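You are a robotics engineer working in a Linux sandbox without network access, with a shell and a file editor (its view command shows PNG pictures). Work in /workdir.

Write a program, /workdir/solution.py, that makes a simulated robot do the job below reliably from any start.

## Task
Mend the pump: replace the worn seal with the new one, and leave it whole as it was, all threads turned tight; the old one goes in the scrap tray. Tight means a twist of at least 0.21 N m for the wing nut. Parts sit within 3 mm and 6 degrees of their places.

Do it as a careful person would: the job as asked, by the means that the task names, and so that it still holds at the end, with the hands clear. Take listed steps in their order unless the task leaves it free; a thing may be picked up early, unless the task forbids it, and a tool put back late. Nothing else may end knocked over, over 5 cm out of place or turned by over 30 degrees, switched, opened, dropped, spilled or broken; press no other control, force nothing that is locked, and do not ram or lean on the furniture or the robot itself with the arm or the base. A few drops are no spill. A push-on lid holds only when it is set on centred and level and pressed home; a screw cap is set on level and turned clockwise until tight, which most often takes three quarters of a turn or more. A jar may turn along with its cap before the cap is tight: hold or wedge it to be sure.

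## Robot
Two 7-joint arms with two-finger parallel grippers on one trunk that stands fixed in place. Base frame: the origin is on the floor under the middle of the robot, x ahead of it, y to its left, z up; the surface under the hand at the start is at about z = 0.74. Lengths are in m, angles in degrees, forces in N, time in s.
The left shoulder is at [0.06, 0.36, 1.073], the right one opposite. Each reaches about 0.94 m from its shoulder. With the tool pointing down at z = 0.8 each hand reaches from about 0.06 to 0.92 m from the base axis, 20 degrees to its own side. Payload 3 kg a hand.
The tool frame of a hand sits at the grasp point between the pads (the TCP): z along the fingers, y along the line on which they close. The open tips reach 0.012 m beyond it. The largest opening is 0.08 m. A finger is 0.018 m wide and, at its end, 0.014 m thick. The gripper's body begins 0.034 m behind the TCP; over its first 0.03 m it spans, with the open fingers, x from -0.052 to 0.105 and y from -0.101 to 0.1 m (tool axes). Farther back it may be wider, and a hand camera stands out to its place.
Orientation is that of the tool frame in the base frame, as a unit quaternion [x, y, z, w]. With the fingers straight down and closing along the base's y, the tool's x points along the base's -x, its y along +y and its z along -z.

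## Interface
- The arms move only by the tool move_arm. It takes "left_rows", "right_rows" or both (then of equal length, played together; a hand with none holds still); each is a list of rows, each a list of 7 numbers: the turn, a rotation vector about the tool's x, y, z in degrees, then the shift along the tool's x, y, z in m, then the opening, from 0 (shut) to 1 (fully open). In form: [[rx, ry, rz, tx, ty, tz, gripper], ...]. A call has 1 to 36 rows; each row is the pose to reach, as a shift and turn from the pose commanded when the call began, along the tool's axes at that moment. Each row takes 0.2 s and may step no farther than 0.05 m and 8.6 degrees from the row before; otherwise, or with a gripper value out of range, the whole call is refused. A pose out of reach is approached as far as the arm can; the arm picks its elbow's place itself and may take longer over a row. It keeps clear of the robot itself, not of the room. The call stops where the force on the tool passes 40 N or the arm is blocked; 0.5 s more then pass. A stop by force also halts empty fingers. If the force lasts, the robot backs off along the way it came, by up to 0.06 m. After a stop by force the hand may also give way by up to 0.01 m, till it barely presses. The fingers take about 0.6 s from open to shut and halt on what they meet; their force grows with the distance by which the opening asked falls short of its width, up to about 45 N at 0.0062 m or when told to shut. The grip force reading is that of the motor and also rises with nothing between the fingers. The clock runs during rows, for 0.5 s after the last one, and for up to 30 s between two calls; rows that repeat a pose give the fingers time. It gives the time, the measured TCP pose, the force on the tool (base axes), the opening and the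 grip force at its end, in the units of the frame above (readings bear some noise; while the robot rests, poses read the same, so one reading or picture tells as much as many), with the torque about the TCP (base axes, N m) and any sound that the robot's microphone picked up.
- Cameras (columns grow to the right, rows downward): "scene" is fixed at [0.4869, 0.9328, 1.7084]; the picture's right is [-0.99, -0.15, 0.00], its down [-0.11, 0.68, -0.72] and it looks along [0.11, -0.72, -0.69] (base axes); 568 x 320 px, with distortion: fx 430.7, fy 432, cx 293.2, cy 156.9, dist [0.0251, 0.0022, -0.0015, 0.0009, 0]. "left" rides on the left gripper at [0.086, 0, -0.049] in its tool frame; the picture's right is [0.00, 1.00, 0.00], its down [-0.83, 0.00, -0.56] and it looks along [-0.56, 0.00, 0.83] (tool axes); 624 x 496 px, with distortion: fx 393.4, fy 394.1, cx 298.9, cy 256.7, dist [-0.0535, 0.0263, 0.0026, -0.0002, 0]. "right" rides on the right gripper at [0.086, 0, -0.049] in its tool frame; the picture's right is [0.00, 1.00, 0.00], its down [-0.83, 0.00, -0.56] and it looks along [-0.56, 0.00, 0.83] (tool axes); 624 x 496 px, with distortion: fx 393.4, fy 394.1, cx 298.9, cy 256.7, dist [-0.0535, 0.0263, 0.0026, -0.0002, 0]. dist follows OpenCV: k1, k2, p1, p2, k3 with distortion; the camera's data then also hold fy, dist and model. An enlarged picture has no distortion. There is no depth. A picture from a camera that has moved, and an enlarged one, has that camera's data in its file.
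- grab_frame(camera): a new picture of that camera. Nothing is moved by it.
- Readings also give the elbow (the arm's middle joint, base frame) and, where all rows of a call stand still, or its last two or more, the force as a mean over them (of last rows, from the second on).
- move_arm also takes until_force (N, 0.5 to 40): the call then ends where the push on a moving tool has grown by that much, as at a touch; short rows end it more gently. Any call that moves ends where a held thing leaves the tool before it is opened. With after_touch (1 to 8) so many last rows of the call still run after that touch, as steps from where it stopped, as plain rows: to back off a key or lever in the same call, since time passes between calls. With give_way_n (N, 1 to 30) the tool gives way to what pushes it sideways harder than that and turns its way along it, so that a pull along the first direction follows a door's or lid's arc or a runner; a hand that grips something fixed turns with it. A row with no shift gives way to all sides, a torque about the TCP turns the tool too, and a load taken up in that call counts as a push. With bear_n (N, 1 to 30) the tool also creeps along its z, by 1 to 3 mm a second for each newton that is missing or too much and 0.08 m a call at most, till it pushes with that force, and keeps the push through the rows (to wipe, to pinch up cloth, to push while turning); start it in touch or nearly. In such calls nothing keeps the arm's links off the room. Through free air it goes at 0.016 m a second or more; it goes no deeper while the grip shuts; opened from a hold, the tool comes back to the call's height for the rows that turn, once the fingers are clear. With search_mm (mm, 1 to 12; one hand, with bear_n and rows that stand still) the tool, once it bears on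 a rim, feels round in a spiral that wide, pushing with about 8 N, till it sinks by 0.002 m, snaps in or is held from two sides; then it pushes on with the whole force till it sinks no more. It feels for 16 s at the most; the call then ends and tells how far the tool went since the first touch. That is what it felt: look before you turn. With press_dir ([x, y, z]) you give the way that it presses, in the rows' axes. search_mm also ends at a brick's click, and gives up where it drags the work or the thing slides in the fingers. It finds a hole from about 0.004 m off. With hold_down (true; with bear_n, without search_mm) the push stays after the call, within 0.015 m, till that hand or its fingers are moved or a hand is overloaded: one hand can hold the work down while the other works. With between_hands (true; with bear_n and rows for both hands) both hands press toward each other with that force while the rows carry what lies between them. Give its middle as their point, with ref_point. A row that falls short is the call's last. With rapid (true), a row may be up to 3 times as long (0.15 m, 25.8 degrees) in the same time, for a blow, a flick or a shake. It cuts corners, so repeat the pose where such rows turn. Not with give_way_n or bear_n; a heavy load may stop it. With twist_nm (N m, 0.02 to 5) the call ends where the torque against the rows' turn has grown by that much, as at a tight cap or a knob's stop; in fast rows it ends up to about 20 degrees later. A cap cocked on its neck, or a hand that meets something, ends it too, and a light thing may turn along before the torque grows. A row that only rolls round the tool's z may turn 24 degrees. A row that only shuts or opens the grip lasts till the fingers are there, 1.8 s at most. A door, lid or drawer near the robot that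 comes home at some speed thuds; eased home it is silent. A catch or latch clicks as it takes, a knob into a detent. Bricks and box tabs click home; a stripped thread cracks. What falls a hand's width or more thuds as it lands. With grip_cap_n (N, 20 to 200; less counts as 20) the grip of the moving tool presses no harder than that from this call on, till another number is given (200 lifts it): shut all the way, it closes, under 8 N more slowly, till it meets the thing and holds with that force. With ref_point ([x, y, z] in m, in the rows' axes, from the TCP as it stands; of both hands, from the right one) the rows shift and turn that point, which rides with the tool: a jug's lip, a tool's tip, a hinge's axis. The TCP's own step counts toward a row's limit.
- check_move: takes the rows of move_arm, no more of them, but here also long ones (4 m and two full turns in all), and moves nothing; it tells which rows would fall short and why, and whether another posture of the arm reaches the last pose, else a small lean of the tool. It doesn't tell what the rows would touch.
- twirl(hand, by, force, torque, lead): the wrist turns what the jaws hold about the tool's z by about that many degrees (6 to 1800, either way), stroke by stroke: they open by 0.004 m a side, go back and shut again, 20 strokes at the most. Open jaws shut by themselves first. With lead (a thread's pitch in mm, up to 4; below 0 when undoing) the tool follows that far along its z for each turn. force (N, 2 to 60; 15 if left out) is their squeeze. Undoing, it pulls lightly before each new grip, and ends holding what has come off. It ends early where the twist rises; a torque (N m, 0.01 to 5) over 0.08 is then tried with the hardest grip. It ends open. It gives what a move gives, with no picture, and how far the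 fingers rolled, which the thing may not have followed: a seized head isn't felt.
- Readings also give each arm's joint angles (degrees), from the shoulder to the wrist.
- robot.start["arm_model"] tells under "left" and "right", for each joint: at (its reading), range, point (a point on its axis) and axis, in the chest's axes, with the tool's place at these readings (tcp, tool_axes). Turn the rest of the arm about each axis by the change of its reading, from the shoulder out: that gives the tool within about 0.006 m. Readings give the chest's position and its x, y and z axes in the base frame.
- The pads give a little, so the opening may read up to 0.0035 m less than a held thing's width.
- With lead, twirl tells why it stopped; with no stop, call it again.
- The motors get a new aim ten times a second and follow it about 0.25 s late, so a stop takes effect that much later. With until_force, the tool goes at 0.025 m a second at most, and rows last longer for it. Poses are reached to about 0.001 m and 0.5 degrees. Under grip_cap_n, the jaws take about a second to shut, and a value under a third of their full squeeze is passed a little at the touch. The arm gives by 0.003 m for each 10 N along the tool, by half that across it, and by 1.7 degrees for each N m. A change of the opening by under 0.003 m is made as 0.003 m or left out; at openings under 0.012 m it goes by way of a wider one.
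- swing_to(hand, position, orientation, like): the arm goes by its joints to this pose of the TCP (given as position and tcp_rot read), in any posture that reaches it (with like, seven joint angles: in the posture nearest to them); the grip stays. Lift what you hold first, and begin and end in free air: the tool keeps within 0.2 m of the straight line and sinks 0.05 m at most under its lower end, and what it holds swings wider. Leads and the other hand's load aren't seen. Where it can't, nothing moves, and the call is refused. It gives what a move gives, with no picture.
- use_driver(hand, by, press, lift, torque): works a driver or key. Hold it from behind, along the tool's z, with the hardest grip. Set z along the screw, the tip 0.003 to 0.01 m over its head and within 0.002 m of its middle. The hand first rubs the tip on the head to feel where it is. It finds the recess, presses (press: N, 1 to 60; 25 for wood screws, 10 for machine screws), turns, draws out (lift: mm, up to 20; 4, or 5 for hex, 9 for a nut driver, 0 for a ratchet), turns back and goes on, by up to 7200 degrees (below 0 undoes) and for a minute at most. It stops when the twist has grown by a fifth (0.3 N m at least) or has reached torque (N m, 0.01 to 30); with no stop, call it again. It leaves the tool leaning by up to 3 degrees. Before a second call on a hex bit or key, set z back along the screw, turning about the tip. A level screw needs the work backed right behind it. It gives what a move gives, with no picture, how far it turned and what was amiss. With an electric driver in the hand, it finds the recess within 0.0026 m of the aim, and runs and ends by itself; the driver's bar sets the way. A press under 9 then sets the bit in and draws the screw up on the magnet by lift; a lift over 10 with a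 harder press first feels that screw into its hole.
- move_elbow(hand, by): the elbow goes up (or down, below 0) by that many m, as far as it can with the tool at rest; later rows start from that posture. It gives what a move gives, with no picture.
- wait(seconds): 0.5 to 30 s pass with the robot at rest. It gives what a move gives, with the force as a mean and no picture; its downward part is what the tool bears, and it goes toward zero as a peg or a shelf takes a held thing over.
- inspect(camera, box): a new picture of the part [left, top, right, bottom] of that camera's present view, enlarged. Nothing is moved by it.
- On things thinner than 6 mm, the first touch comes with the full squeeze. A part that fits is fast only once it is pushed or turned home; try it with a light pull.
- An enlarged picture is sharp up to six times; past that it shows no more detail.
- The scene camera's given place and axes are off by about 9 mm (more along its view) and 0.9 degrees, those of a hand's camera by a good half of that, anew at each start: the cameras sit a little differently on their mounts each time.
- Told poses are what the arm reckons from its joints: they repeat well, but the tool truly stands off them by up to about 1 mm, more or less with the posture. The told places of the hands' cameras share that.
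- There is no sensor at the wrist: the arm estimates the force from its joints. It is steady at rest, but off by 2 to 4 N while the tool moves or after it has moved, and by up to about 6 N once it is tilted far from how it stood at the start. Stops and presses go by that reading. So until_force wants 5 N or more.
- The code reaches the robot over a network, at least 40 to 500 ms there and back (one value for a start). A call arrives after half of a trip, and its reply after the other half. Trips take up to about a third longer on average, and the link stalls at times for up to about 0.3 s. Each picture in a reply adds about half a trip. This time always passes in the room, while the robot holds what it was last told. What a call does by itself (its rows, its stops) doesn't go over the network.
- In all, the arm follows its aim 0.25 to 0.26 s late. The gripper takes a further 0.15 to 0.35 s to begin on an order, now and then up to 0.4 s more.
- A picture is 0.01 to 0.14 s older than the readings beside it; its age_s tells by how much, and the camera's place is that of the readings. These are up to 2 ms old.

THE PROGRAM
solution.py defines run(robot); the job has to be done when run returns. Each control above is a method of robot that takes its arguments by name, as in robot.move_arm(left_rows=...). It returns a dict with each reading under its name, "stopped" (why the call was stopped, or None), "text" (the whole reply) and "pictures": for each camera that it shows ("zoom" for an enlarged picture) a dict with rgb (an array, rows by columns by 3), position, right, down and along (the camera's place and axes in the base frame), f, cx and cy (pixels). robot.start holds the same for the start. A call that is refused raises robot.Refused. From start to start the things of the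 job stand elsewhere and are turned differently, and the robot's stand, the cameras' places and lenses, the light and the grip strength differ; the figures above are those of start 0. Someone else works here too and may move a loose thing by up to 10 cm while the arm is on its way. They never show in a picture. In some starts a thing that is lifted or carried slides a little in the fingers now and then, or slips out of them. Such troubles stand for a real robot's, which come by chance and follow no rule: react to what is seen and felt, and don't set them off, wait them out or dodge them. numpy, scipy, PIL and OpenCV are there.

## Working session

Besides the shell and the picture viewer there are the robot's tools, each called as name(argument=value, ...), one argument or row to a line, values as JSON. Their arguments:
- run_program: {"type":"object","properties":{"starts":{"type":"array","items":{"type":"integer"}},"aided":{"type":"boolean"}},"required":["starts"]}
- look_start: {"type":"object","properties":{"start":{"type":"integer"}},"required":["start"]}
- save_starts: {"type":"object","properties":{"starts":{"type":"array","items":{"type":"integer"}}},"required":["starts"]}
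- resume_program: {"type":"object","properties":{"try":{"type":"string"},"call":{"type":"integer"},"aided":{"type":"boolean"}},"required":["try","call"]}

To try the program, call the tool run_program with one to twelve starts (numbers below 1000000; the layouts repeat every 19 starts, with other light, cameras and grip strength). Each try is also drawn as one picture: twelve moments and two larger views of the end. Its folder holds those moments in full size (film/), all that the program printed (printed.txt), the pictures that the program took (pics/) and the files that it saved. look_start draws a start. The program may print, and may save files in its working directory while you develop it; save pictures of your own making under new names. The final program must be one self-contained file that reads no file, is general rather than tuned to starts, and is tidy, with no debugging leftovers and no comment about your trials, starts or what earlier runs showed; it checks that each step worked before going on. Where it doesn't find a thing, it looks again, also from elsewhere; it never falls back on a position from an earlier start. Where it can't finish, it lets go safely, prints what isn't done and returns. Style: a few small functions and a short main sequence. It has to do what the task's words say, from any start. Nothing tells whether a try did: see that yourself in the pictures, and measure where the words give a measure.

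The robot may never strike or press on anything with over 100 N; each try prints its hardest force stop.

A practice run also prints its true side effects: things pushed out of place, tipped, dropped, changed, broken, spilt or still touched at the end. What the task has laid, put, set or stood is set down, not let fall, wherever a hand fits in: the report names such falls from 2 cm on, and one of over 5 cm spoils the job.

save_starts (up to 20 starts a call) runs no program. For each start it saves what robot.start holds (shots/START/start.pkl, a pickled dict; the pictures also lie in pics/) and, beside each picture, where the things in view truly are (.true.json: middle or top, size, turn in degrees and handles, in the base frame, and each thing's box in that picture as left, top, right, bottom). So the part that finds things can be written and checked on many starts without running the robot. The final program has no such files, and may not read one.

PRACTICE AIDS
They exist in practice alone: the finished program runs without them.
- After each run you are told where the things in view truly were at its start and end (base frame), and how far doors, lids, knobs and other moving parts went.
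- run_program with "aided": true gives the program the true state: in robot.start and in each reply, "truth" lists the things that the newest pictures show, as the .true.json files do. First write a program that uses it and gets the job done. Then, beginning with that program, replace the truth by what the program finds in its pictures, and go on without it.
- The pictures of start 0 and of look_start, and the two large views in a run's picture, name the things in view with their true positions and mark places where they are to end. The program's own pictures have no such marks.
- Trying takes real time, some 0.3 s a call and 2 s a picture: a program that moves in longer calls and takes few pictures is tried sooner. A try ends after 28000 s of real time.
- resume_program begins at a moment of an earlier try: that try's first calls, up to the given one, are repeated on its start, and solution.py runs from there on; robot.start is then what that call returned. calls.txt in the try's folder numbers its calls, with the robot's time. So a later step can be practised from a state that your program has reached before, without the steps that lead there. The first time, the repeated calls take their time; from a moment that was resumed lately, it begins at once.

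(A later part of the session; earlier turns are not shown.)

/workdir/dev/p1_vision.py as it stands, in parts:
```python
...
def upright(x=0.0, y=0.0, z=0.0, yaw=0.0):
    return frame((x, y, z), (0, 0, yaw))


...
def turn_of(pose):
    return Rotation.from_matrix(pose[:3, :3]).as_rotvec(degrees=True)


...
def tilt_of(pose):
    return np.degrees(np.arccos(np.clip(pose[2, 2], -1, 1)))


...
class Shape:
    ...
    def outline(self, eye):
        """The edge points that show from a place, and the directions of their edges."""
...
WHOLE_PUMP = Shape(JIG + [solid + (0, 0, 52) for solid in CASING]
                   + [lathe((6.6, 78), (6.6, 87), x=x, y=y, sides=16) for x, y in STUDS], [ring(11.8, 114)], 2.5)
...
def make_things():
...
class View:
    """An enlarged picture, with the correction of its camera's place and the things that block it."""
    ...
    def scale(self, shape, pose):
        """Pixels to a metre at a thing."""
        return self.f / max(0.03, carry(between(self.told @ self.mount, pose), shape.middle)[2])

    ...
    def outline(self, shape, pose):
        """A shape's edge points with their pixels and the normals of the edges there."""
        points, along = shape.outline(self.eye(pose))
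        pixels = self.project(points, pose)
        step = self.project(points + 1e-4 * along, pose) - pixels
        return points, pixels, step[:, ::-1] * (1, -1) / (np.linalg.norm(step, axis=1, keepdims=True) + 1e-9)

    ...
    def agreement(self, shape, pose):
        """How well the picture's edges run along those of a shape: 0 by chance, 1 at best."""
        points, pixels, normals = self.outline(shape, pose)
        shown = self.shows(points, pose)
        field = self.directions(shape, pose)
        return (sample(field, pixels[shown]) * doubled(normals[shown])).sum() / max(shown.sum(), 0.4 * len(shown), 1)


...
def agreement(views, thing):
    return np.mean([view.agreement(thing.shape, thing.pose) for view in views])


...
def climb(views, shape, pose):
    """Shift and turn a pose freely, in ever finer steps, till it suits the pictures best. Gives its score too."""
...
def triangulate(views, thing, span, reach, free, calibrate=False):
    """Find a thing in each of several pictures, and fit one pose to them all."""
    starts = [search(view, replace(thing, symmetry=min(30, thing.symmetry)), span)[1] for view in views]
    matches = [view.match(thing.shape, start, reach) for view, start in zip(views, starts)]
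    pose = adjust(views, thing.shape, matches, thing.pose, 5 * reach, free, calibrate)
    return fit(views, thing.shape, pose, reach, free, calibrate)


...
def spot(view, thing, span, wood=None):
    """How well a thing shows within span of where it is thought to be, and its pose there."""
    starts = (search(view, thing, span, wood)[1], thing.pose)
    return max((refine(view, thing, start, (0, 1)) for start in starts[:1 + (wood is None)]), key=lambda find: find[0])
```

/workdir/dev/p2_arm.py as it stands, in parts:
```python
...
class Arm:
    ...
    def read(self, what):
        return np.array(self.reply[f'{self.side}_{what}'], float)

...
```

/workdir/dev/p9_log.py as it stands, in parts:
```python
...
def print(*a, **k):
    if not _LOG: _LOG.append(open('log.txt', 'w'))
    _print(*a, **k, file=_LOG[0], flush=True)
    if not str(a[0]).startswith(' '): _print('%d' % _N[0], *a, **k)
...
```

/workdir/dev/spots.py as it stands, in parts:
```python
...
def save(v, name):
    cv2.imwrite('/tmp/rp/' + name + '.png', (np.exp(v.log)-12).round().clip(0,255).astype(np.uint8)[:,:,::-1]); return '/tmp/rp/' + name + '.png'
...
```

run_program(
  starts=[507,508,509,510,511,512,513,514,515,516,517,518],
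)

```text
start 507: the program ran to its end; ended at 1144 s after 411 calls; force stops 0; side effects: none; picture: runs/063_start507/film.png
truly, at the start (base frame, m): new seal middle [0.609, 0.214, 0.747], turned 60.0 degrees; three eared casing middle [0.626, 0.06, 0.823], turned -90.0 degrees; impeller retainer middle [0.625, 0.06, 0.828], turned -90.0 degrees; wing nut middle [0.676, 0.06, 0.826], turned -90.0 degrees; wing nut middle [0.603, 0.106, 0.826], turned -90.0 degrees; wing nut middle [0.603, 0.014, 0.826], turned -90.0 degrees; scrap top [0.685, -0.19, 0.744], turned -90.0 degrees; scrap tray middle [0.685, -0.19, 0.751], turned -90.0 degrees; leaflet middle [0.851, 0.148, 0.873], turned -82.0 degrees
truly, at the end (base frame, m): new seal middle [0.625, 0.06, 0.796], turned 70.0 degrees; three eared casing middle [0.626, 0.06, 0.823], turned -89.0 degrees; impeller retainer middle [0.625, 0.06, 0.828], turned -93.0 degrees; wing nut middle [0.676, 0.06, 0.826], turned -27.0 degrees; wing nut middle [0.603, 0.106, 0.826], turned 38.0 degrees; wing nut middle [0.603, 0.014, 0.826], turned 23.0 degrees; worn seal middle [0.69, -0.193, 0.751], turned -95.0 degrees; scrap top [0.685, -0.19, 0.744], turned -90.0 degrees
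The wing nut 3 is tight, at a twist of 0.66 N m.
The wing nut 2 is tight, at a twist of 0.69 N m.
The wing nut 1 is tight, at a twist of 0.69 N m.
The pump is mended and the worn seal is in the tray.

start 508: the program ran to its end; ended at 1147 s after 414 calls; force stops 1, the hardest at 40 N; side effects: none; picture: runs/063_start508/film.png
truly, at the start (base frame, m): new seal middle [0.607, 0.007, 0.747], turned 66.0 degrees; three eared casing middle [0.626, 0.16, 0.823], turned -90.0 degrees; wing nut middle [0.676, 0.16, 0.826], turned -90.0 degrees; wing nut middle [0.603, 0.206, 0.826], turned -90.0 degrees; wing nut middle [0.603, 0.114, 0.826], turned -90.0 degrees; scrap top [0.685, -0.09, 0.744], turned -90.0 degrees; scrap tray middle [0.685, -0.09, 0.751], turned -90.0 degrees; leaflet middle [0.902, 0.129, 0.873], turned -91.0 degrees
truly, at the end (base frame, m): new seal middle [0.625, 0.16, 0.796], turned 76.0 degrees; three eared casing middle [0.626, 0.161, 0.823], turned -90.0 degrees; wing nut middle [0.676, 0.16, 0.826], turned -33.0 degrees; wing nut middle [0.603, 0.206, 0.826], turned 37.0 degrees; wing nut middle [0.603, 0.114, 0.826], turned 31.0 degrees; worn seal middle [0.686, -0.091, 0.751], turned -84.0 degrees; scrap top [0.685, -0.09, 0.744], turned -90.0 degrees
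The wing nut 3 is tight, at a twist of 0.79 N m.
The wing nut 2 is tight, at a twist of 0.72 N m.
The wing nut 1 is tight, at a twist of 0.78 N m.
The pump is mended and the worn seal is in the tray.

start 509: the program ran to its end; ended at 1048 s after 434 calls; force stops 0; side effects: none; picture: runs/063_start509/film.png
truly, at the start (base frame, m): new seal middle [0.805, -0.002, 0.747], turned 128.0 degrees; three eared casing middle [0.726, 0.11, 0.823], turned -90.0 degrees; impeller retainer middle [0.725, 0.11, 0.828], turned -90.0 degrees; wing nut middle [0.776, 0.11, 0.826], turned -90.0 degrees; wing nut middle [0.703, 0.156, 0.826], turned -90.0 degrees; wing nut middle [0.703, 0.064, 0.826], turned -90.0 degrees; scrap top [0.785, -0.14, 0.744], turned -90.0 degrees; scrap tray middle [0.785, -0.14, 0.751], turned -90.0 degrees
truly, at the end (base frame, m): new seal middle [0.725, 0.11, 0.796], turned -73.0 degrees; three eared casing middle [0.726, 0.11, 0.823], turned -90.0 degrees; impeller retainer middle [0.725, 0.11, 0.828], turned -94.0 degrees; wing nut middle [0.776, 0.11, 0.826], turned -34.0 degrees; wing nut middle [0.703, 0.156, 0.826], turned 43.0 degrees; wing nut middle [0.703, 0.064, 0.826], turned 31.0 degrees; worn seal middle [0.788, -0.138, 0.751], turned -92.0 degrees; scrap top [0.785, -0.14, 0.744], turned -90.0 degrees
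The wing nut 3 is tight, at a twist of 0.92 N m.
The wing nut 2 is tight, at a twist of 0.66 N m.
Trying again: the wing nut 1 is not where it was
The wing nut 1 is tight, at a twist of 0.79 N m.
The pump is mended and the worn seal is in the tray.

start 510: the program ran to its end; ended at 821 s after 338 calls; force stops 0; side effects: none; picture: runs/063_start510/film.png
truly, at the start (base frame, m): new seal middle [0.719, -0.047, 0.747], turned -134.0 degrees; three eared casing middle [0.676, 0.11, 0.823], turned -90.0 degrees; wing nut middle [0.726, 0.11, 0.826], turned -90.0 degrees; wing nut middle [0.653, 0.156, 0.826], turned -90.0 degrees; wing nut middle [0.653, 0.064, 0.826], turned -90.0 degrees; scrap top [0.735, -0.14, 0.744], turned -90.0 degrees; scrap tray middle [0.735, -0.14, 0.751], turned -90.0 degrees
truly, at the end (base frame, m): new seal middle [0.719, -0.047, 0.747], turned -134.0 degrees; vaned impeller middle [0.575, 0.31, 0.749], turned -93.0 degrees; three eared casing middle [0.535, -0.13, 0.771], turned -92.0 degrees; wing nut middle [0.654, 0.29, 0.748], turned -20.0 degrees; wing nut middle [0.494, 0.15, 0.748], turned -20.0 degrees; wing nut middle [0.495, 0.07, 0.748], turned -19.0 degrees; worn seal middle [0.435, 0.109, 0.747], turned -88.0 degrees; scrap top [0.735, -0.14, 0.744], turned -90.0 degrees
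Trying again: the worn seal is not where it was
Trying again: the worn seal is not where it was
Trying again: the worn seal is not where it was
Trying again: the worn seal is not where it was
Trying again: the worn seal is not where it was
Trying again: the worn seal is not where it was
Trying again: the worn seal is not where it was
Trying again: the worn seal is not where it was
Trying again: the worn seal is not where it was
Trying again: the worn seal is not where it was
Stopped because too many troubles with the worn seal. Not done: scrap worn seal; slide_on new seal; slide_on impeller; press_on retainer; slide_on casing; screw_on wing nut 3; screw_on wing nut 2; screw_on wing nut 1

start 511: the program ran to its end; ended at 1038 s after 417 calls; force stops 0; side effects: none; picture: runs/063_start511/film.png
truly, at the start (base frame, m): new seal middle [0.801, -0.073, 0.747], turned -151.0 degrees; three eared casing middle [0.776, 0.11, 0.823], turned -90.0 degrees; wing nut middle [0.826, 0.11, 0.826], turned -90.0 degrees; wing nut middle [0.753, 0.156, 0.826], turned -90.0 degrees; wing nut middle [0.753, 0.064, 0.826], turned -90.0 degrees; scrap top [0.69, -0.092, 0.744], turned -100.0 degrees; scrap tray middle [0.69, -0.092, 0.751], turned -100.0 degrees
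truly, at the end (base frame, m): three eared casing middle [0.776, 0.11, 0.823], turned -90.0 degrees; wing nut middle [0.826, 0.11, 0.826], turned -33.0 degrees; wing nut middle [0.753, 0.156, 0.826], turned 53.0 degrees; wing nut middle [0.753, 0.064, 0.826], turned 23.0 degrees; worn seal middle [0.69, -0.092, 0.751], turned -84.0 degrees; scrap top [0.69, -0.092, 0.744], turned -100.0 degrees
The wing nut 3 is tight, at a twist of 0.83 N m.
The wing nut 2 is tight, at a twist of 0.86 N m.
The wing nut 1 is tight, at a twist of 0.64 N m.
The pump is mended and the worn seal is in the tray.

start 512: the program ran to its end; ended at 1069 s after 473 calls; force stops 0; side effects: none; picture: runs/063_start512/film.png
truly, at the start (base frame, m): new seal middle [0.712, 0.161, 0.747], turned -147.0 degrees; three eared casing middle [0.626, 0.11, 0.823], turned -90.0 degrees; wing nut middle [0.676, 0.11, 0.826], turned -90.0 degrees; wing nut middle [0.603, 0.156, 0.826], turned -90.0 degrees; wing nut middle [0.603, 0.064, 0.826], turned -90.0 degrees; scrap top [0.6, -0.091, 0.744], turned 93.0 degrees; leaflet middle [0.88, 0.183, 0.873], turned -80.0 degrees; scrap tray middle [0.6, -0.091, 0.751], turned 93.0 degrees
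truly, at the end (base frame, m): new seal middle [0.625, 0.11, 0.796], turned 1.0 degrees; three eared casing middle [0.626, 0.11, 0.823], turned -90.0 degrees; wing nut middle [0.676, 0.11, 0.826], turned -36.0 degrees; wing nut middle [0.603, 0.156, 0.826], turned 33.0 degrees; wing nut middle [0.603, 0.064, 0.826], turned 26.0 degrees; worn seal middle [0.601, -0.09, 0.751], turned -88.0 degrees; scrap top [0.6, -0.091, 0.744], turned 93.0 degrees
Trying again: the impeller left the fingers
Trying again: the impeller sits askew in the fingers
The wing nut 3 is tight, at a twist of 0.66 N m.
The wing nut 2 is tight, at a twist of 0.66 N m.
The wing nut 1 is tight, at a twist of 0.62 N m.
The pump is mended and the worn seal is in the tray.

start 513: the program ran to its end; ended at 1006 s after 392 calls; force stops 1, the hardest at 40 N; side effects: none; picture: runs/063_start513/film.png
truly, at the start (base frame, m): new seal middle [0.571, -0.064, 0.747], turned 117.0 degrees; three eared casing middle [0.676, 0.16, 0.823], turned -90.0 degrees; wing nut middle [0.726, 0.16, 0.826], turned -90.0 degrees; wing nut middle [0.653, 0.206, 0.826], turned -90.0 degrees; wing nut middle [0.653, 0.114, 0.826], turned -90.0 degrees; scrap top [0.723, 0.007, 0.744], turned -88.0 degrees; scrap tray middle [0.723, 0.007, 0.751], turned -88.0 degrees
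truly, at the end (base frame, m): new seal middle [0.675, 0.16, 0.796], turned 112.0 degrees; three eared casing middle [0.676, 0.16, 0.823], turned -90.0 degrees; wing nut middle [0.726, 0.16, 0.826], turned -26.0 degrees; wing nut middle [0.653, 0.206, 0.826], turned 48.0 degrees; wing nut middle [0.653, 0.114, 0.826], turned 31.0 degrees; worn seal middle [0.724, 0.006, 0.751], turned -101.0 degrees; scrap top [0.723, 0.007, 0.744], turned -88.0 degrees
The wing nut 3 is tight, at a twist of 0.58 N m.
The wing nut 2 is tight, at a twist of 0.62 N m.
The wing nut 1 is tight, at a twist of 0.64 N m.
The pump is mended and the worn seal is in the tray.

start 514: the program ran to its end; ended at 978 s after 393 calls; force stops 0; side effects: none; picture: runs/063_start514/film.png
truly, at the start (base frame, m): new seal middle [0.744, 0.272, 0.747], turned 35.0 degrees; three eared casing middle [0.776, 0.16, 0.823], turned -90.0 degrees; wing nut middle [0.826, 0.16, 0.826], turned -90.0 degrees; wing nut middle [0.753, 0.206, 0.826], turned -90.0 degrees; wing nut middle [0.753, 0.114, 0.826], turned -90.0 degrees; scrap top [0.673, 0.028, 0.744], turned -44.0 degrees; scrap tray middle [0.673, 0.028, 0.751], turned -44.0 degrees
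truly, at the end (base frame, m): new seal middle [0.775, 0.16, 0.796], turned -45.0 degrees; three eared casing middle [0.776, 0.16, 0.823], turned -89.0 degrees; wing nut middle [0.826, 0.16, 0.826], turned -34.0 degrees; wing nut middle [0.753, 0.206, 0.826], turned 29.0 degrees; wing nut middle [0.753, 0.114, 0.826], turned 17.0 degrees; worn seal middle [0.673, 0.028, 0.751], turned -75.0 degrees; scrap top [0.673, 0.028, 0.744], turned -44.0 degrees
The wing nut 3 is tight, at a twist of 0.71 N m.
The wing nut 2 is tight, at a twist of 0.70 N m.
The wing nut 1 is tight, at a twist of 0.56 N m.
The pump is mended and the worn seal is in the tray.

start 515: the program ran to its end; ended at 1070 s after 395 calls; force stops 0; side effects: none; picture: runs/063_start515/film.png
truly, at the start (base frame, m): new seal middle [0.735, 0.166, 0.747], turned -3.0 degrees; three eared casing middle [0.626, 0.21, 0.823], turned -90.0 degrees; wing nut middle [0.676, 0.21, 0.826], turned -90.0 degrees; wing nut middle [0.603, 0.256, 0.826], turned -90.0 degrees; wing nut middle [0.603, 0.164, 0.826], turned -90.0 degrees; scrap top [0.685, -0.04, 0.744], turned -90.0 degrees; scrap tray middle [0.685, -0.04, 0.751], turned -90.0 degrees
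truly, at the end (base frame, m): new seal middle [0.625, 0.209, 0.796], turned -45.0 degrees; three eared casing middle [0.626, 0.21, 0.823], turned -90.0 degrees; wing nut middle [0.676, 0.21, 0.826], turned -37.0 degrees; wing nut middle [0.603, 0.256, 0.826], turned 48.0 degrees; wing nut middle [0.603, 0.164, 0.826], turned 30.0 degrees; worn seal middle [0.687, -0.038, 0.751], turned -94.0 degrees; scrap top [0.685, -0.04, 0.744], turned -90.0 degrees
The wing nut 3 is tight, at a twist of 0.59 N m.
The wing nut 2 is tight, at a twist of 0.67 N m.
The wing nut 1 is tight, at a twist of 0.64 N m.
The pump is mended and the worn seal is in the tray.

start 516: the program ran to its end; ended at 1030 s after 413 calls; force stops 0; side effects: none; picture: runs/063_start516/film.png
truly, at the start (base frame, m): new seal middle [0.814, 0.094, 0.747], turned 124.0 degrees; three eared casing middle [0.676, 0.11, 0.823], turned -90.0 degrees; impeller retainer middle [0.675, 0.11, 0.828], turned -90.0 degrees; wing nut middle [0.726, 0.11, 0.826], turned -90.0 degrees; wing nut middle [0.653, 0.156, 0.826], turned -90.0 degrees; wing nut middle [0.653, 0.064, 0.826], turned -90.0 degrees; scrap top [0.57, -0.021, 0.744], turned -33.0 degrees; scrap tray middle [0.57, -0.021, 0.751], turned -33.0 degrees
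truly, at the end (base frame, m): new seal middle [0.675, 0.11, 0.796], turned 75.0 degrees; three eared casing middle [0.676, 0.11, 0.823], turned -90.0 degrees; impeller retainer middle [0.675, 0.11, 0.828], turned -94.0 degrees; wing nut middle [0.726, 0.11, 0.826], turned -37.0 degrees; wing nut middle [0.653, 0.156, 0.826], turned 39.0 degrees; wing nut middle [0.653, 0.064, 0.826], turned 30.0 degrees; worn seal middle [0.573, -0.021, 0.751], turned -94.0 degrees; scrap top [0.57, -0.021, 0.744], turned -33.0 degrees
The wing nut 3 is tight, at a twist of 0.67 N m.
The wing nut 2 is tight, at a twist of 0.65 N m.
The wing nut 1 is tight, at a twist of 0.65 N m.
The pump is mended and the worn seal is in the tray.

start 517: the program ran to its end; ended at 1138 s after 406 calls; force stops 0; side effects: none; picture: runs/063_start517/film.png
truly, at the start (base frame, m): new seal middle [0.691, -0.028, 0.747], turned 32.0 degrees; three eared casing middle [0.676, 0.16, 0.823], turned -90.0 degrees; impeller retainer middle [0.675, 0.16, 0.828], turned -90.0 degrees; wing nut middle [0.726, 0.16, 0.826], turned -90.0 degrees; wing nut middle [0.653, 0.206, 0.826], turned -90.0 degrees; wing nut middle [0.653, 0.114, 0.826], turned -90.0 degrees; scrap top [0.548, 0.119, 0.744], turned 92.0 degrees; scrap tray middle [0.548, 0.119, 0.751], turned 92.0 degrees
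truly, at the end (base frame, m): new seal middle [0.675, 0.16, 0.796], turned 27.0 degrees; three eared casing middle [0.676, 0.16, 0.823], turned -90.0 degrees; impeller retainer middle [0.675, 0.16, 0.828], turned -93.0 degrees; wing nut middle [0.726, 0.16, 0.826], turned -42.0 degrees; wing nut middle [0.653, 0.206, 0.826], turned 34.0 degrees; wing nut middle [0.653, 0.114, 0.826], turned 25.0 degrees; worn seal middle [0.55, 0.117, 0.751], turned -87.0 degrees; scrap top [0.548, 0.119, 0.744], turned 92.0 degrees
The wing nut 3 is tight, at a twist of 0.52 N m.
The wing nut 2 is tight, at a twist of 0.56 N m.
The wing nut 1 is tight, at a twist of 0.51 N m.
The pump is mended and the worn seal is in the tray.

start 518: the program ran to its end; ended at 1201 s after 516 calls; force stops 0; side effects: none; picture: runs/063_start518/film.png
truly, at the start (base frame, m): new seal middle [0.511, 0.159, 0.747], turned 53.0 degrees; three eared casing middle [0.626, 0.21, 0.823], turned -90.0 degrees; wing nut middle [0.676, 0.21, 0.826], turned -90.0 degrees; wing nut middle [0.603, 0.256, 0.826], turned -90.0 degrees; wing nut middle [0.603, 0.164, 0.826], turned -90.0 degrees; scrap top [0.62, -0.009, 0.744], turned 46.0 degrees; scrap tray middle [0.62, -0.009, 0.751], turned 46.0 degrees
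truly, at the end (base frame, m): new seal middle [0.625, 0.21, 0.796], turned 48.0 degrees; three eared casing middle [0.626, 0.21, 0.823], turned -89.0 degrees; wing nut middle [0.676, 0.21, 0.826], turned -31.0 degrees; wing nut middle [0.603, 0.256, 0.826], turned 39.0 degrees; wing nut middle [0.603, 0.164, 0.826], turned 29.0 degrees; worn seal middle [0.621, -0.006, 0.751], turned -103.0 degrees; scrap top [0.62, -0.009, 0.744], turned 46.0 degrees
Trying again: the retainer sits askew in the fingers
Trying again: the retainer sits askew in the fingers
Trying again: the retainer sits askew in the fingers
The wing nut 3 is tight, at a twist of 0.56 N m.
The wing nut 2 is tight, at a twist of 0.62 N m.
Trying again: the wing nut 1 left the fingers
The wing nut 1 is tight, at a twist of 0.71 N m.
The pump is mended and the worn seal is in the tray.
```

View /workdir/runs/063_start510/film.png

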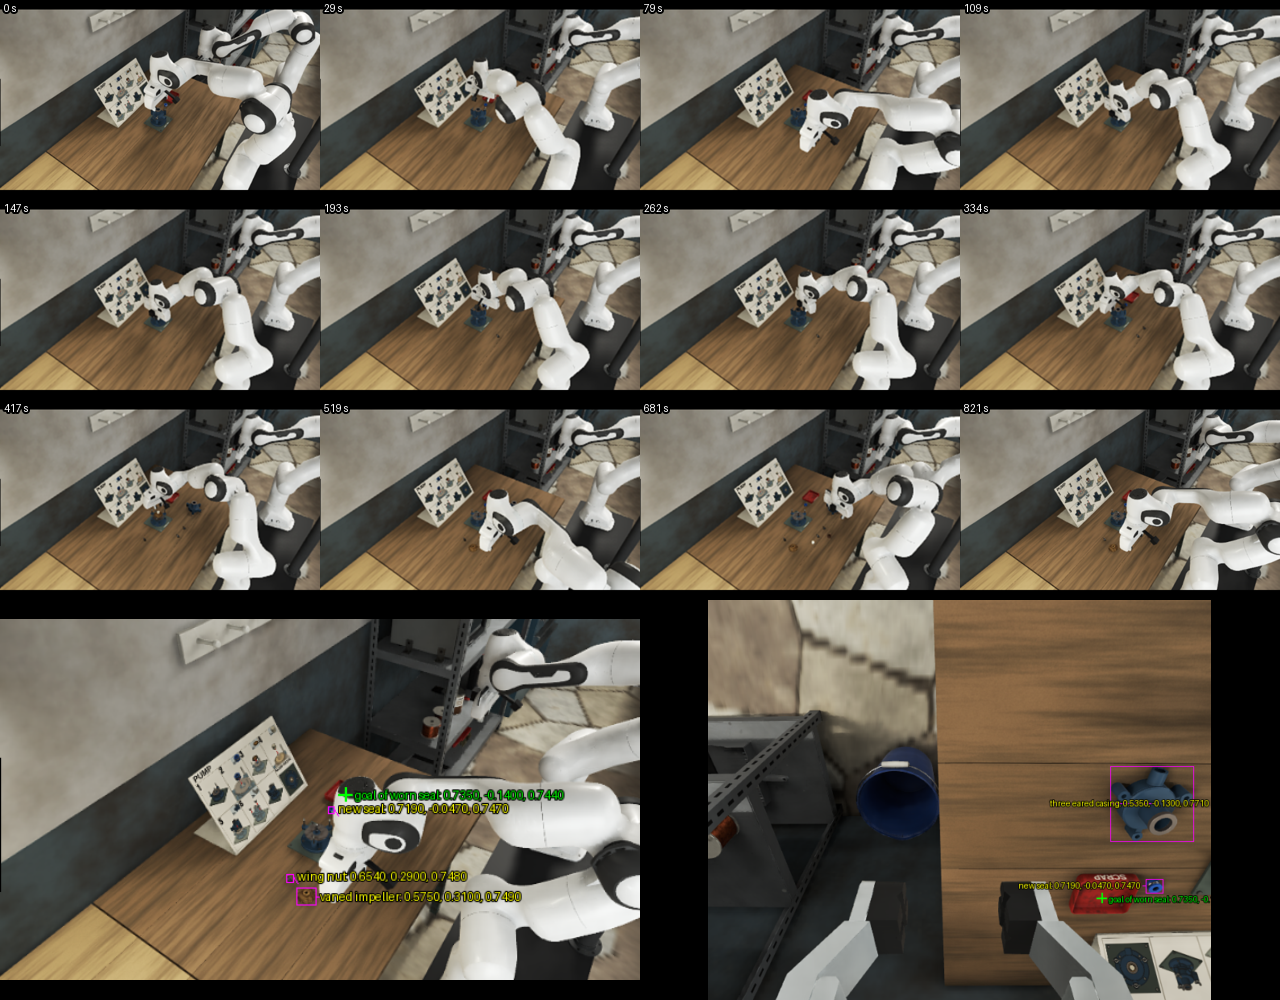

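```bash
cd /workdir/runs/063_start510; sed -n 150,240p calls.txt | cut -c1-120 | tr '\n' ';'; ls pics | grep png | tr '\n' ' '
```

```text
150 456.2 s move_arm;151 457.4 s move_arm;152 458.6 s move_arm;153 458.6 s inspect;154 461.5 s move_arm;155 461.6 s inspect;156 462.9 s move_arm;157 463.7 s swing_to;158 466.1 s move_arm;159 467.4 s move_arm;160 470.8 s move_arm;161 475.0 s move_arm;162 477.2 s move_arm;163 478.5 s move_arm;164 479.7 s move_arm;165 479.8 s inspect;166 485.9 s move_arm;167 491.1 s move_arm;168 491.2 s inspect;169 496.0 s move_arm;170 499.4 s move_arm;171 499.4 s inspect;172 499.6 s inspect;173 500.6 s inspect;174 501.4 s inspect;175 502.2 s inspect;176 503.1 s inspect;177 503.9 s inspect;178 504.6 s inspect;179 505.4 s inspect;180 506.1 s inspect;181 510.2 s move_arm;182 510.3 s inspect;183 519.3 s move_arm;184 523.7 s move_arm;185 523.9 s inspect;186 528.7 s move_arm;187 531.7 s move_arm;188 531.8 s inspect;189 531.9 s inspect;190 532.8 s inspect;191 533.6 s inspect;192 534.4 s inspect;193 535.4 s inspect;194 536.0 s inspect;195 536.9 s inspect;196 537.4 s inspect;197 541.6 s move_arm;198 541.6 s inspect;199 549.1 s move_arm;200 553.5 s move_arm;201 553.6 s inspect;202 558.4 s move_arm;203 561.4 s move_arm;204 561.4 s inspect;205 561.6 s inspect;206 562.4 s inspect;207 563.2 s inspect;208 563.9 s inspect;209 564.8 s inspect;210 565.6 s inspect;211 566.5 s inspect;212 567.1 s inspect;213 571.5 s move_arm;214 571.5 s inspect;215 580.6 s move_arm;216 585.0 s move_arm;217 585.1 s inspect;218 590.0 s move_arm;219 592.9 s move_arm;220 593.0 s inspect;221 593.1 s inspect;222 594.0 s inspect;223 594.8 s inspect;224 595.7 s inspect;225 596.6 s inspect;226 597.4 s inspect;227 598.4 s inspect;228 598.9 s inspect;229 603.0 s move_arm;230 603.1 s inspect;231 612.1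 s move_arm;232 616.5 s move_arm;233 616.6 s inspect;234 621.4 s move_arm;235 622.8 s move_arm;236 623.7 s move_arm;237 626.5 s swing_to;238 629.5 s move_arm;239 629.5 s inspect;240 629.6 s inspect;000_left.png 000_right.png 000_scene.png 003_zoom.png 006_zoom.png 008_zoom.png 011_zoom.png 013_zoom.png 016_zoom.png 018_zoom.png 021_zoom.png 023_zoom.png 026_zoom.png 028_zoom.png 037_zoom.png 040_zoom.png 042_zoom.png 046_zoom.png 049_zoom.png 082_zoom.png 084_zoom.png 086_zoom.png 115_zoom.png 117_zoom.png 120_zoom.png 146_zoom.png 148_zoom.png 159_zoom.png 162_zoom.png 172_zoom.png 174_zoom.png 183_zoom.png 188_zoom.png 190_zoom.png 201_zoom.png 205_zoom.png 208_zoom.png 209_zoom.png 210_zoom.png 211_zoom.png 212_zoom.png 213_zoom.png 214_zoom.png 215_zoom.png 216_zoom.png 217_zoom.png 219_zoom.png 223_zoom.png 226_zoom.png 227_zoom.png 228_zoom.png 229_zoom.png 230_zoom.png 231_zoom.png 232_zoom.png 233_zoom.png 234_zoom.png 236_zoom.png 240_zoom.png 243_zoom.png 244_zoom.png 245_zoom.png 246_zoom.png 247_zoom.png 248_zoom.png 249_zoom.png 250_zoom.png 251_zoom.png 253_zoom.png 257_zoom.png 260_zoom.png 261_zoom.png 262_zoom.png 263_zoom.png 264_zoom.png 265_zoom.png 266_zoom.png 267_zoom.png 268_zoom.png 270_zoom.png 274_zoom.png 280_zoom.png 281_zoom.png 282_zoom.png 283_zoom.png 284_zoom.png 285_zoom.png 286_zoom.png 287_zoom.png 288_zoom.png 294_zoom.png 297_zoom.png 300_zoom.png 301_zoom.png 302_zoom.png 303_zoom.png 304_zoom.png 305_zoom.png 306_zoom.png 307_zoom.png 308_zoom.png 309_zoom.png 315_zoom.png 318_zoom.png 321_zoom.png 322_zoom.png 323_zoom.png 324_zoom.png 325_zoom.png 326_zoom.png 327_zoom.png 328_zoom.png 329_zoom.png 330_zoom.png 336_zoom.png 342_zoom.png 345_zoom.png 346_zoom.png 347_zoom.png 348_zoom.png 349_zoom.png 350_zoom.png 351_zoom.png 352_zoom.png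 353_zoom.png 359_zoom.png 362_zoom.png 365_zoom.png 366_zoom.png 367_zoom.png 368_zoom.png 369_zoom.png 370_zoom.png 371_zoom.png 372_zoom.png 373_zoom.png 379_zoom.png 382_zoom.png 
```

```bash
cd /workdir/runs/063_start510/pics; python3 -c "
from PIL import Image, ImageDraw
names=['201','205','208','219','223','236','240','257']
W=400;H=318
im=Image.new('RGB',(W*4,H*2))
for i,n in enumerate(names):
    a=Image.open(n+'_zoom.png').convert('RGB').resize((W,H)); ImageDraw.Draw(a).text((4,4),n,fill='yellow'); im.paste(a,(i%4*W,i//4*H))
im.save('/tmp/m510.png')"; cat 205_zoom.json
```

```text
{"position": [0.3531, 0.0884, 0.8511], "right": [-0.2539, 0.9673, -0.0005], "down": [0.8024, 0.211, 0.5583], "along": [0.5401, 0.1414, -0.8296], "f": 1364.6, "cx": 271.1, "cy": 233.8, "age_s": 0.102}
```

View /tmp/m510.png

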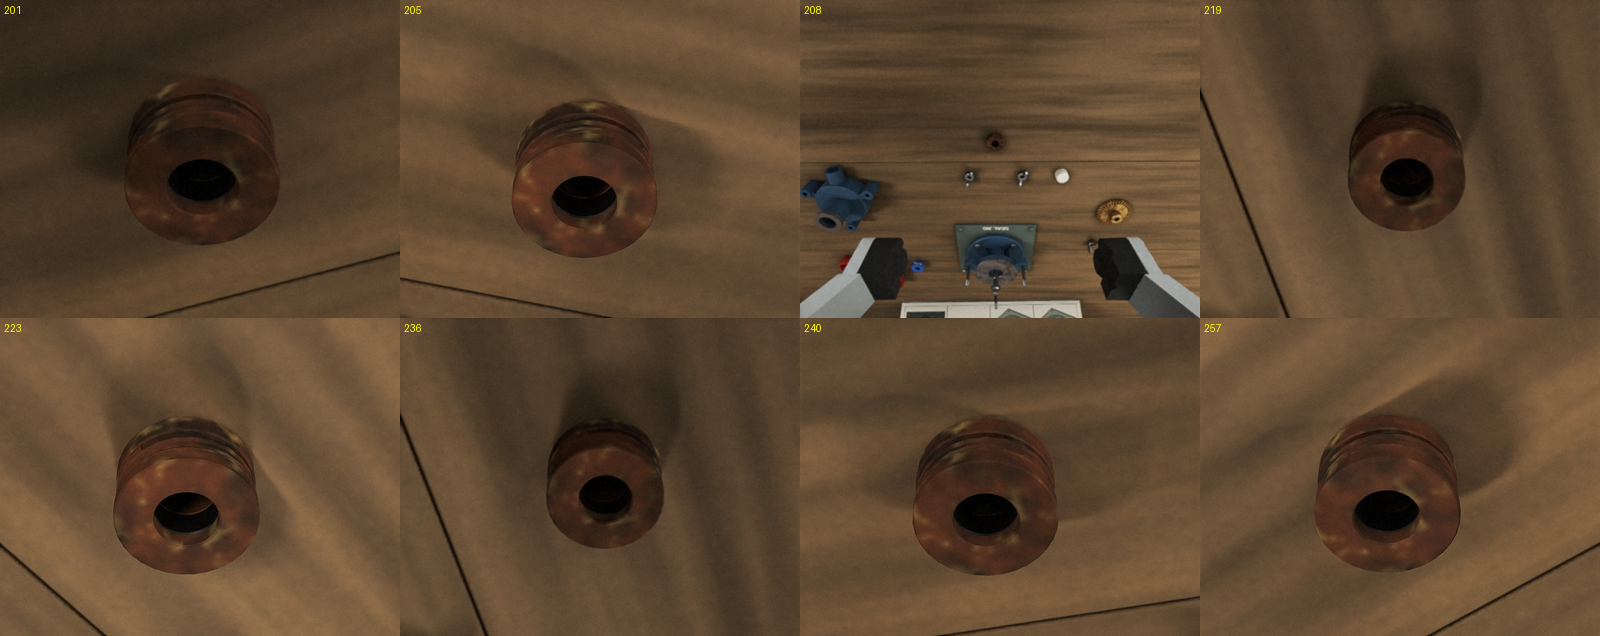

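```bash
cd /workdir/dev; cat > t_510.py <<'EOF'
import json, sys
exec(open('p1_vision.py').read())
from PIL import Image
def load(d, n):
    p = json.load(open(f'{d}/{n}_zoom.json')); p['rgb'] = np.array(Image.open(f'{d}/{n}_zoom.png').convert('RGB')); return View(p)
d = '../runs/063_start510/pics'
T = make_things()
for n in ['190', '201', '205', '219', '223', '236', '240', '257', '274', '297', '318', '342', '362', '382']:
    v = load(d, n); t = T['worn seal']; t.pose = upright(.435, .109, .74) if n != '190' else upright(.675, .11, .789)
    s, p = spot(v, t, 0.008)
    sc, pc = climb([v], t.shape, p)
    print(n, v.log.shape, 'f %.0f' % v.f, 'scale %.0f' % v.scale(t.shape, p), 'agree %.2f' % s, p[:3, 3].round(4), 'free climb %.2f' % v.agreement(t.shape, pc), pc[:3, 3].round(4), 'tilt %.1f' % tilt_of(pc))
EOF
python3 t_510.py; cd ..; grep -h "spot worn seal" runs/0{58,59,60}_start*/log.txt | awk '{print $8}' | sort -n | uniq -c | tr '\n' ';'
```

```text
190 (497, 624, 3) f 1389 scale 10167 agree 0.45 [0.673  0.1147 0.789 ] free climb 0.64 [0.6752 0.1143 0.7848] tilt 2.2
201 (497, 624, 3) f 1381 scale 10173 agree 0.24 [0.4318 0.115  0.74  ] free climb 0.60 [0.4361 0.1137 0.7345] tilt 1.2
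205 (497, 624, 3) f 1365 scale 10500 agree 0.18 [0.428  0.1108 0.74  ] free climb 0.51 [0.438  0.1126 0.724 ] tilt 15.5
219 (497, 624, 3) f 2018 scale 7656 agree 0.49 [0.4282 0.1083 0.74  ] free climb 0.70 [0.4291 0.1115 0.7343] tilt 0.3
223 (497, 624, 3) f 1371 scale 10658 agree 0.21 [0.427  0.1051 0.74  ] free climb 0.58 [0.4332 0.1107 0.7319] tilt 29.8
236 (497, 624, 3) f 2018 scale 7660 agree 0.54 [0.4286 0.1089 0.74  ] free climb 0.69 [0.4294 0.1118 0.7341] tilt 0.4
240 (497, 624, 3) f 1372 scale 10585 agree 0.20 [0.4271 0.1109 0.74  ] free climb 0.60 [0.4435 0.1103 0.7236] tilt 33.0
257 (497, 624, 3) f 1372 scale 10702 agree 0.20 [0.4268 0.1149 0.74  ] free climb 0.51 [0.4382 0.1084 0.7241] tilt 15.8
274 (497, 624, 3) f 1364 scale 10580 agree 0.22 [0.4309 0.1022 0.74  ] free climb 0.78 [0.4324 0.1134 0.7222] tilt 0.4
297 (497, 624, 3) f 1372 scale 10646 agree 0.22 [0.4319 0.1169 0.74  ] free climb 0.50 [0.4366 0.1053 0.7241] tilt 16.8
318 (497, 624, 3) f 1380 scale 10694 agree 0.26 [0.4393 0.101  0.74  ] free climb 0.56 [0.4306 0.1131 0.7235] tilt 15.8
342 (497, 624, 3) f 1379 scale 10719 agree 0.26 [0.4408 0.1018 0.74  ] free climb 0.55 [0.4298 0.1105 0.7237] tilt 14.3
362 (497, 624, 3) f 1371 scale 10616 agree 0.25 [0.4419 0.109  0.74  ] free climb 0.78 [0.4302 0.1082 0.7223] tilt 0.7
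382 (497, 624, 3) f 1412 scale 10394 agree 0.28 [0.4273 0.1091 0.74  ] free climb 0.70 [0.4314 0.1098 0.7227] tilt 1.7
      1 0.03;      1 0.53;      1 0.55;      3 0.56;      3 0.57;      2 0.58;      4 0.59;      5 0.60;      8 0.61;     10 0.62;      9 0.63;      9 0.64;     14 0.65;     13 0.66;     11 0.67;      8 0.68;     13 0.69;      5 0.70;      5 0.71;      3 0.72;      4 0.73;      4 0.74;      7 0.75;      2 0.77;
```

```bash
cd /workdir/dev; cat > t_510b.py <<'EOF'
import json, sys
exec(open('p1_vision.py').read())
np.set_printoptions(precision=4, suppress=True)
from PIL import Image
def load(d, n):
    p = json.load(open(f'{d}/{n}_zoom.json')); p['rgb'] = np.array(Image.open(f'{d}/{n}_zoom.png').convert('RGB')); return View(p)
d = '../runs/063_start510/pics'
T = make_things()
pump = replace(T['pump'], shape=WHOLE_PUMP, symmetry=90, pose=upright(.675, .11, .74))
views = [load(d, n) for n in ['037', '040', '042']]
for v in views: print(v.told[:3, 3], v.f)
for rep in range(3):
    triangulate(views, pump, 0.025, 0.004, (), calibrate=True)
    m = views[0].mount
    print('mount', m[:3, 3] * 1000, turn_of(m), np.round([v.agreement(pump.shape, pump.pose) for v in views], 2))
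    for n in ['205', '223', '240', '257', '274', '362']:
        v = load(d, n); v.mount = m; t = T['worn seal']; t.pose = upright(.435, .109, .74)
        s, p = spot(v, t, 0.008)
        print('  ', n, 'agree %.2f' % s, p[:3, 3].round(4))
    if rep == 0:
        tiles = []
        for v in views:
            im = np.clip(np.exp(v.log) - 12, 0, 255).astype(np.uint8).copy()
            pts, pix, _ = v.outline(pump.shape, pump.pose)
            for x, y in pix: cv2.circle(im, (int(x), int(y)), 1, (255, 255, 0), -1)
            tiles.append(cv2.resize(im, (624, 496)))
        Image.fromarray(np.hstack(tiles)).save('/tmp/c510.png')
EOF
python3 t_510b.py; cd ..; grep -h " 34 calib\| calib" runs/0{47,48,49,50,51,52,53,54,55,58,59,60,61}_start*/log.txt 2>/dev/null | awk '/\] $/' | grep -E "\[0\.[0-9]+ +0\.[0-9]+ +0\.[0-9]+ *\] $" | sed 's/.*mount//' | sort -u | head -100
```

```text
[ 0.6095 -0.1418  1.0056] 641.5
[ 0.4808 -0.0539  1.0054] 632.7
[ 0.4534 -0.0112  1.0056] 628.8
mount [-5.2582  7.4973 -8.917 ] [-0.1798  0.3731  0.1707] [0.37 0.36 0.35]
   205 agree 0.27 [0.4361 0.1072 0.74  ]
   223 agree 0.39 [0.436  0.1082 0.74  ]
   240 agree 0.34 [0.4341 0.107  0.74  ]
   257 agree 0.25 [0.433  0.1068 0.74  ]
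   274 agree 0.34 [0.4371 0.1113 0.74  ]
   362 agree 0.39 [0.4328 0.113  0.74  ]
mount [ -0.2934   6.1912 -15.8251] [-0.3788 -0.4908  0.1413] [0.65 0.63 0.6 ]
   205 agree 0.65 [0.4348 0.11   0.74  ]
   223 agree 0.70 [0.4342 0.1097 0.74  ]
   240 agree 0.64 [0.4347 0.1094 0.74  ]
   257 agree 0.66 [0.4344 0.1096 0.74  ]
   274 agree 0.74 [0.4339 0.1098 0.74  ]
   362 agree 0.77 [0.4338 0.1096 0.74  ]
mount [ -0.3321   6.1846 -15.8237] [-0.3795 -0.4861  0.1336] [0.65 0.63 0.6 ]
   205 agree 0.65 [0.4348 0.1099 0.74  ]
   223 agree 0.70 [0.4342 0.1097 0.74  ]
   240 agree 0.64 [0.4347 0.1094 0.74  ]
   257 agree 0.65 [0.4343 0.1096 0.74  ]
   274 agree 0.74 [0.4339 0.1098 0.74  ]
   362 agree 0.77 [0.4338 0.1096 0.74  ]
 [  0.1355  -3.1716 -11.5988] [ 0.172   0.4064 -0.4296] [0.66 0.64 0.63] 
 [  0.3336  -0.7528 -13.4881] [-0.3642 -0.232   0.4448] [0.62 0.63 0.63] 
 [  0.7386  -2.773  -10.3573] [ 0.145  -0.1569  0.227 ] [0.64 0.61 0.61] 
 [  1.9746   3.15   -12.1114] [ 0.1556 -0.0084  0.0661] [0.62 0.61 0.62] 
 [  2.1483   3.6438 -10.0077] [-0.6575 -0.1699  0.1279] [0.62 0.59 0.6 ] 
 [  4.8985   1.2245 -14.055 ] [ 0.2119  0.287  -0.148 ] [0.59 0.59 0.62] 
 [ -2.6667   0.3044 -16.647 ] [ 0.2754 -0.1799 -0.1604] [0.62 0.63 0.61] 
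 [ 0.0146 -1.8377 -8.2402] [ 0.4255 -0.3148 -0.2719] [0.63 0.61 0.6 ] 
 [ 0.0603 -0.3659 -5.7024] [-0.2577 -0.2921  0.2132] [0.64 0.62 0.62] 
 [ 0.1338 -0.1381  5.3496] [-0.3228 -0.6662  0.0522] [0.63 0.64 0.62] 
 [ 0.1747 -2.2143 -9.9751] [ 0.1663  0.2762 -0.0714] [0.62 0.61 0.61] 
 [ 0.2143  4.3811 -6.2537] [-0.1614  0.4557 -0.3531] [0.65 0.63 0.63] 
 [ 0.2476  1.6871 -1.0347] [ 0.686  -0.1018  0.0777] [0.49 0.65 0.64] 
 [ 0.3494 -2.3074  7.4205] [-0.0699 -0.1483  0.3156] [0.6  0.61 0.58] 
 [ 0.4085  1.0481 -3.3555] [ 0.2145 -0.324  -0.3687] [0.62 0.61 0.61] 
 [ 0.4129 -0.8433 -4.1793] [ 0.1947  0.3898 -0.5935] [0.63 0.61 0.6 ] 
 [ 0.4769  3.0816 -3.1855] [-0.002   0.0762 -0.1245] [0.61 0.62 0.59] 
 [ 0.6987  3.0056 -3.5146] [-0.0237  0.0259 -0.1227] [0.62 0.62 0.59] 
 [ 0.7492  1.4897 -2.0281] [-0.2019 -0.4332 -0.1719] [0.63 0.62 0.6 ] 
 [ 1.0286  3.2833 -3.205 ] [ 0.0656 -0.003  -0.0971] [0.62 0.62 0.61] 
 [ 1.109  -3.7206 -5.8299] [-0.0929 -0.192   0.3057] [0.65 0.64 0.65] 
 [ 1.2975  4.4458 -1.6632] [-0.2264 -0.2194 -0.2577] [0.64 0.64 0.63] 
 [ 1.4678 -1.1062  3.6279] [ 0.3786 -0.2199  0.0652] [0.64 0.63 0.63] 
 [ 1.8785  4.5706 -6.4935] [-0.4202 -0.0595 -0.0223] [0.67 0.66 0.65] 
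 [ 1.9235 -1.4127  3.19  ] [-0.5332 -0.7275  0.7726] [0.56 0.6  0.6 ] 
 [ 1.978  -0.8145  4.9916] [-0.1132  0.3562  0.4139] [0.62 0.65 0.64] 
 [ 2.0103 -4.7494  6.6158] [-0.0084 -0.0654  0.4066] [0.64 0.62 0.62] 
 [ 2.3269  6.2697 -2.5251] [ 0.3389 -0.2629  0.124 ] [0.62 0.61 0.59] 
 [ 2.461  -1.7008 -4.2862] [ 0.2946 -0.0697 -0.007 ] [0.6  0.6  0.61] 
 [ 2.6459 -1.9274  2.8783] [ 0.4462 -0.6333 -0.0072] [0.66 0.64 0.64] 
 [ 2.7682  1.1235 -3.303 ] [-0.1524 -0.0182  0.2493] [0.54 0.64 0.63] 
 [ 2.7926  4.2359 11.0119] [0.2031 0.3284 0.1636] [0.53 0.56 0.56] 
 [ 3.0671  1.3667 -4.0885] [-0.3173 -0.0881 -0.3856] [0.63 0.63 0.62] 
 [ 3.4799  4.5881 -8.1324] [ 0.8964 -0.2741 -0.03  ] [0.66 0.66 0.66] 
 [ 3.6064 -0.5208  5.8943] [-0.1564 -0.5837  0.6007] [0.59 0.62 0.61] 
 [ 3.6474 -1.621   1.7473] [-0.4485  0.3375  0.218 ] [0.58 0.57 0.55] 
 [ 3.7432 -4.0405  3.8074] [ 0.5662  0.6423 -0.7042] [0.63 0.63 0.63] 
 [ 4.4016  0.4566 12.1764] [-0.3832  0.1594 -0.1172] [0.6  0.6  0.61] 
 [ 4.6433  0.8751 11.9238] [-0.3686  0.1308 -0.0646] [0.62 0.6  0.61] 
 [ 4.7075 -0.3379 -0.1639] [-0.1438 -0.7187 -0.0603] [0.6  0.6  0.58] 
 [ 4.7876  0.9116 11.9571] [-0.317   0.1095 -0.0155] [0.59 0.59 0.61] 
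 [ 4.9241 -2.9074  6.8684] [-0.0249 -0.5235  0.0911] [0.64 0.63 0.6 ] 
 [ 5.2234 -0.9682 14.2478] [-0.0152  0.687   0.5198] [0.62 0.61 0.59] 
 [ 5.2531  3.7865 -0.1375] [-0.4844 -0.2779 -0.6043] [0.6  0.62 0.62] 
 [ 6.0471  3.4409 -1.0974] [-0.5485  0.0893  0.1307] [0.67 0.65 0.63] 
 [ 6.1951 -3.4827  0.6768] [-0.1988 -0.1015  0.2777] [0.64 0.63 0.62] 
 [-0.0095 -1.195  -7.3135] [-1.0339 -0.0689 -0.6552] [0.63 0.62 0.62] 
 [-0.1708  0.613  -6.2552] [-0.1575  0.0874 -0.114 ] [0.6  0.58 0.57] 
 [-0.2289  6.5758  7.57  ] [ 1.1416 -0.0392 -0.0777] [0.49 0.49 0.44] 
 [-0.3485 -0.4903  2.9634] [-0.0363  0.7757 -0.1424] [0.64 0.6  0.6 ] 
 [-0.4944  6.7508  6.8149] [1.3242 0.2391 0.8316] [0.55 0.61 0.58] 
 [-0.6384  6.2674  4.9342] [0.1126 0.1472 0.2663] [0.41 0.64 0.63] 
 [-0.7018  3.3128 -4.1291] [ 0.2243 -0.1746 -0.4422] [0.62 0.6  0.6 ] 
 [-0.812  -0.4924  6.1371] [ 0.1801 -0.2974  0.0191] [0.59 0.62 0.61] 
 [-0.8285  1.3274  8.0539] [ 0.0661  0.0292 -0.2726] [0.6  0.6  0.58] 
 [-0.9517  4.2275  8.7117] [0.4391 0.6972 0.413 ] [0.61 0.62 0.6 ] 
 [-0.9638  2.689   6.8674] [0.1705 0.5021 0.4346] [0.6  0.59 0.57] 
 [-1.1176 -1.009  -2.1658] [ 0.3628  0.8481 -0.2046] [0.63 0.62 0.63] 
 [-1.2672 -2.0451  5.5098] [ 0.6394 -0.3664 -0.2382] [0.59 0.61 0.6 ] 
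 [-1.4161 -1.302   0.4616] [ 0.012  -0.2776 -0.165 ] [0.64 0.64 0.64] 
 [-1.6259 -1.6752 -6.6822] [ 0.463  -0.3046 -0.2825] [0.66 0.64 0.62] 
 [-1.6426 -1.1262  0.8241] [ 0.0946 -0.2294 -0.2163] [0.63 0.64 0.64] 
 [-1.7111 -1.2445  2.6823] [ 0.1453 -0.056  -0.3513] [0.65 0.63 0.62] 
 [-1.7537 -0.2809  8.787 ] [-0.1887 -0.229   0.4155] [0.6  0.62 0.6 ] 
 [-2.0305 -1.4147  0.9506] [ 0.0127 -0.194  -0.3509] [0.64 0.64 0.64] 
 [-2.2251 -1.7811  4.3018] [-0.1905  0.6053  0.7429] [0.63 0.62 0.64] 
 [-2.3202 -2.1991  0.205 ] [-0.0765  0.7849  0.2283] [0.65 0.65 0.61] 
 [-2.4615 -1.3688  9.0693] [0.131  0.4857 0.0139] [0.66 0.65 0.65] 
 [-2.6555 -0.8176  3.4021] [-0.2194 -0.3357  0.3621] [0.57 0.61 0.59] 
 [-2.7723 -1.2819  9.3058] [-0.2215 -0.1597 -0.7557] [0.65 0.65 0.62] 
 [-2.776  -0.8092  1.8208] [-0.1968  0.392  -0.8125] [0.59 0.66 0.59] 
 [-2.8273 -0.7492  2.0909] [-0.1928  0.3795 -0.782 ] [0.63 0.66 0.56] 
 [-2.8417 -2.851  -6.4519] [-0.1285 -0.4946  0.1503] [0.65 0.65 0.63] 
 [-2.8943  4.8838 -0.6563] [ 0.4103 -0.3783  0.0564] [0.61 0.6  0.57] 
 [-2.937   0.1698  2.0528] [ 0.1582  0.5246 -0.1013] [0.59 0.6  0.6 ] 
 [-3.3655  6.6507 12.4015] [-0.1604 -0.3054  0.0874] [0.65 0.65 0.62] 
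 [-3.4126 -4.2547 -7.3131] [-0.4786  0.2537  0.5583] [0.55 0.6  0.52] 
 [-3.4842 -0.6363 -1.6303] [-0.0991 -0.1724  0.2275] [0.57 0.59 0.58] 
 [-3.5716 -3.6232  5.2735] [0.5145 0.8408 0.0085] [0.66 0.63 0.64] 
 [-3.9259 -0.7534  9.5847] [0.1366 0.3659 0.3623] [0.63 0.61 0.61] 
 [-3.994  -0.4145 -1.226 ] [0.2746 0.2031 0.9757] [0.54 0.58 0.56] 
 [-4.5052  2.6171  5.6082] [0.562  0.093  0.3659] [0.57 0.62 0.62] 
 [-5.0847  5.3717  6.691 ] [ 0.155  -0.1892 -0.0899] [0.6  0.6  0.61] 
 [-5.1953  1.3201  3.2084] [-0.1726  0.1613  0.2719] [0.62 0.6  0.61] 
 [-6.1636  3.7712 -1.777 ] [ 0.1109 -0.3914  0.4774] [0.56 0.62 0.58] 
 [-6.5862 12.6347  4.9667] [ 2.46    0.2624 -0.024 ] [0.49 0.5  0.44] 
 [-6.7869  4.3031 -2.0945] [ 0.2065 -0.2476  0.7287] [0.43 0.62 0.59] 
 [-8.7167  6.6358  1.0254] [ 0.2567 -0.2784  0.1537] [0.62 0.65 0.58] 
 [0.043  3.462  1.2953] [-0.1156 -0.7951 -0.648 ] [0.62 0.65 0.63] 
 [0.099  0.1717 7.1893] [-0.0224  0.0539  0.0222] [0.52 0.64 0.63] 
 [0.3519 0.5304 9.5642] [-0.1833 -0.2721  0.2441] [0.63 0.6  0.61] 
 [1.6907 1.7698 8.3824] [-0.1816 -0.1723 -0.3486] [0.66 0.64 0.64] 
 [2.0559 0.0793 0.0513] [ 0.1456  0.2739 -0.0598] [0.64 0.64 0.65] 
 [2.3055 3.3958 5.1112] [-0.2522 -0.504  -0.0852] [0.65 0.63 0.62] 
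 [3.5313 1.3891 1.38  ] [-0.0741  0.3687 -0.1305] [0.62 0.64 0.61] 
 [4.5399 0.9158 3.8176] [-0.3869 -0.1578 -0.2085] [0.6  0.6  0.58] 
 [7.1744 1.6077 2.0807] [-0.5099 -0.3207 -0.5083] [0.61 0.62 0.63] 
```

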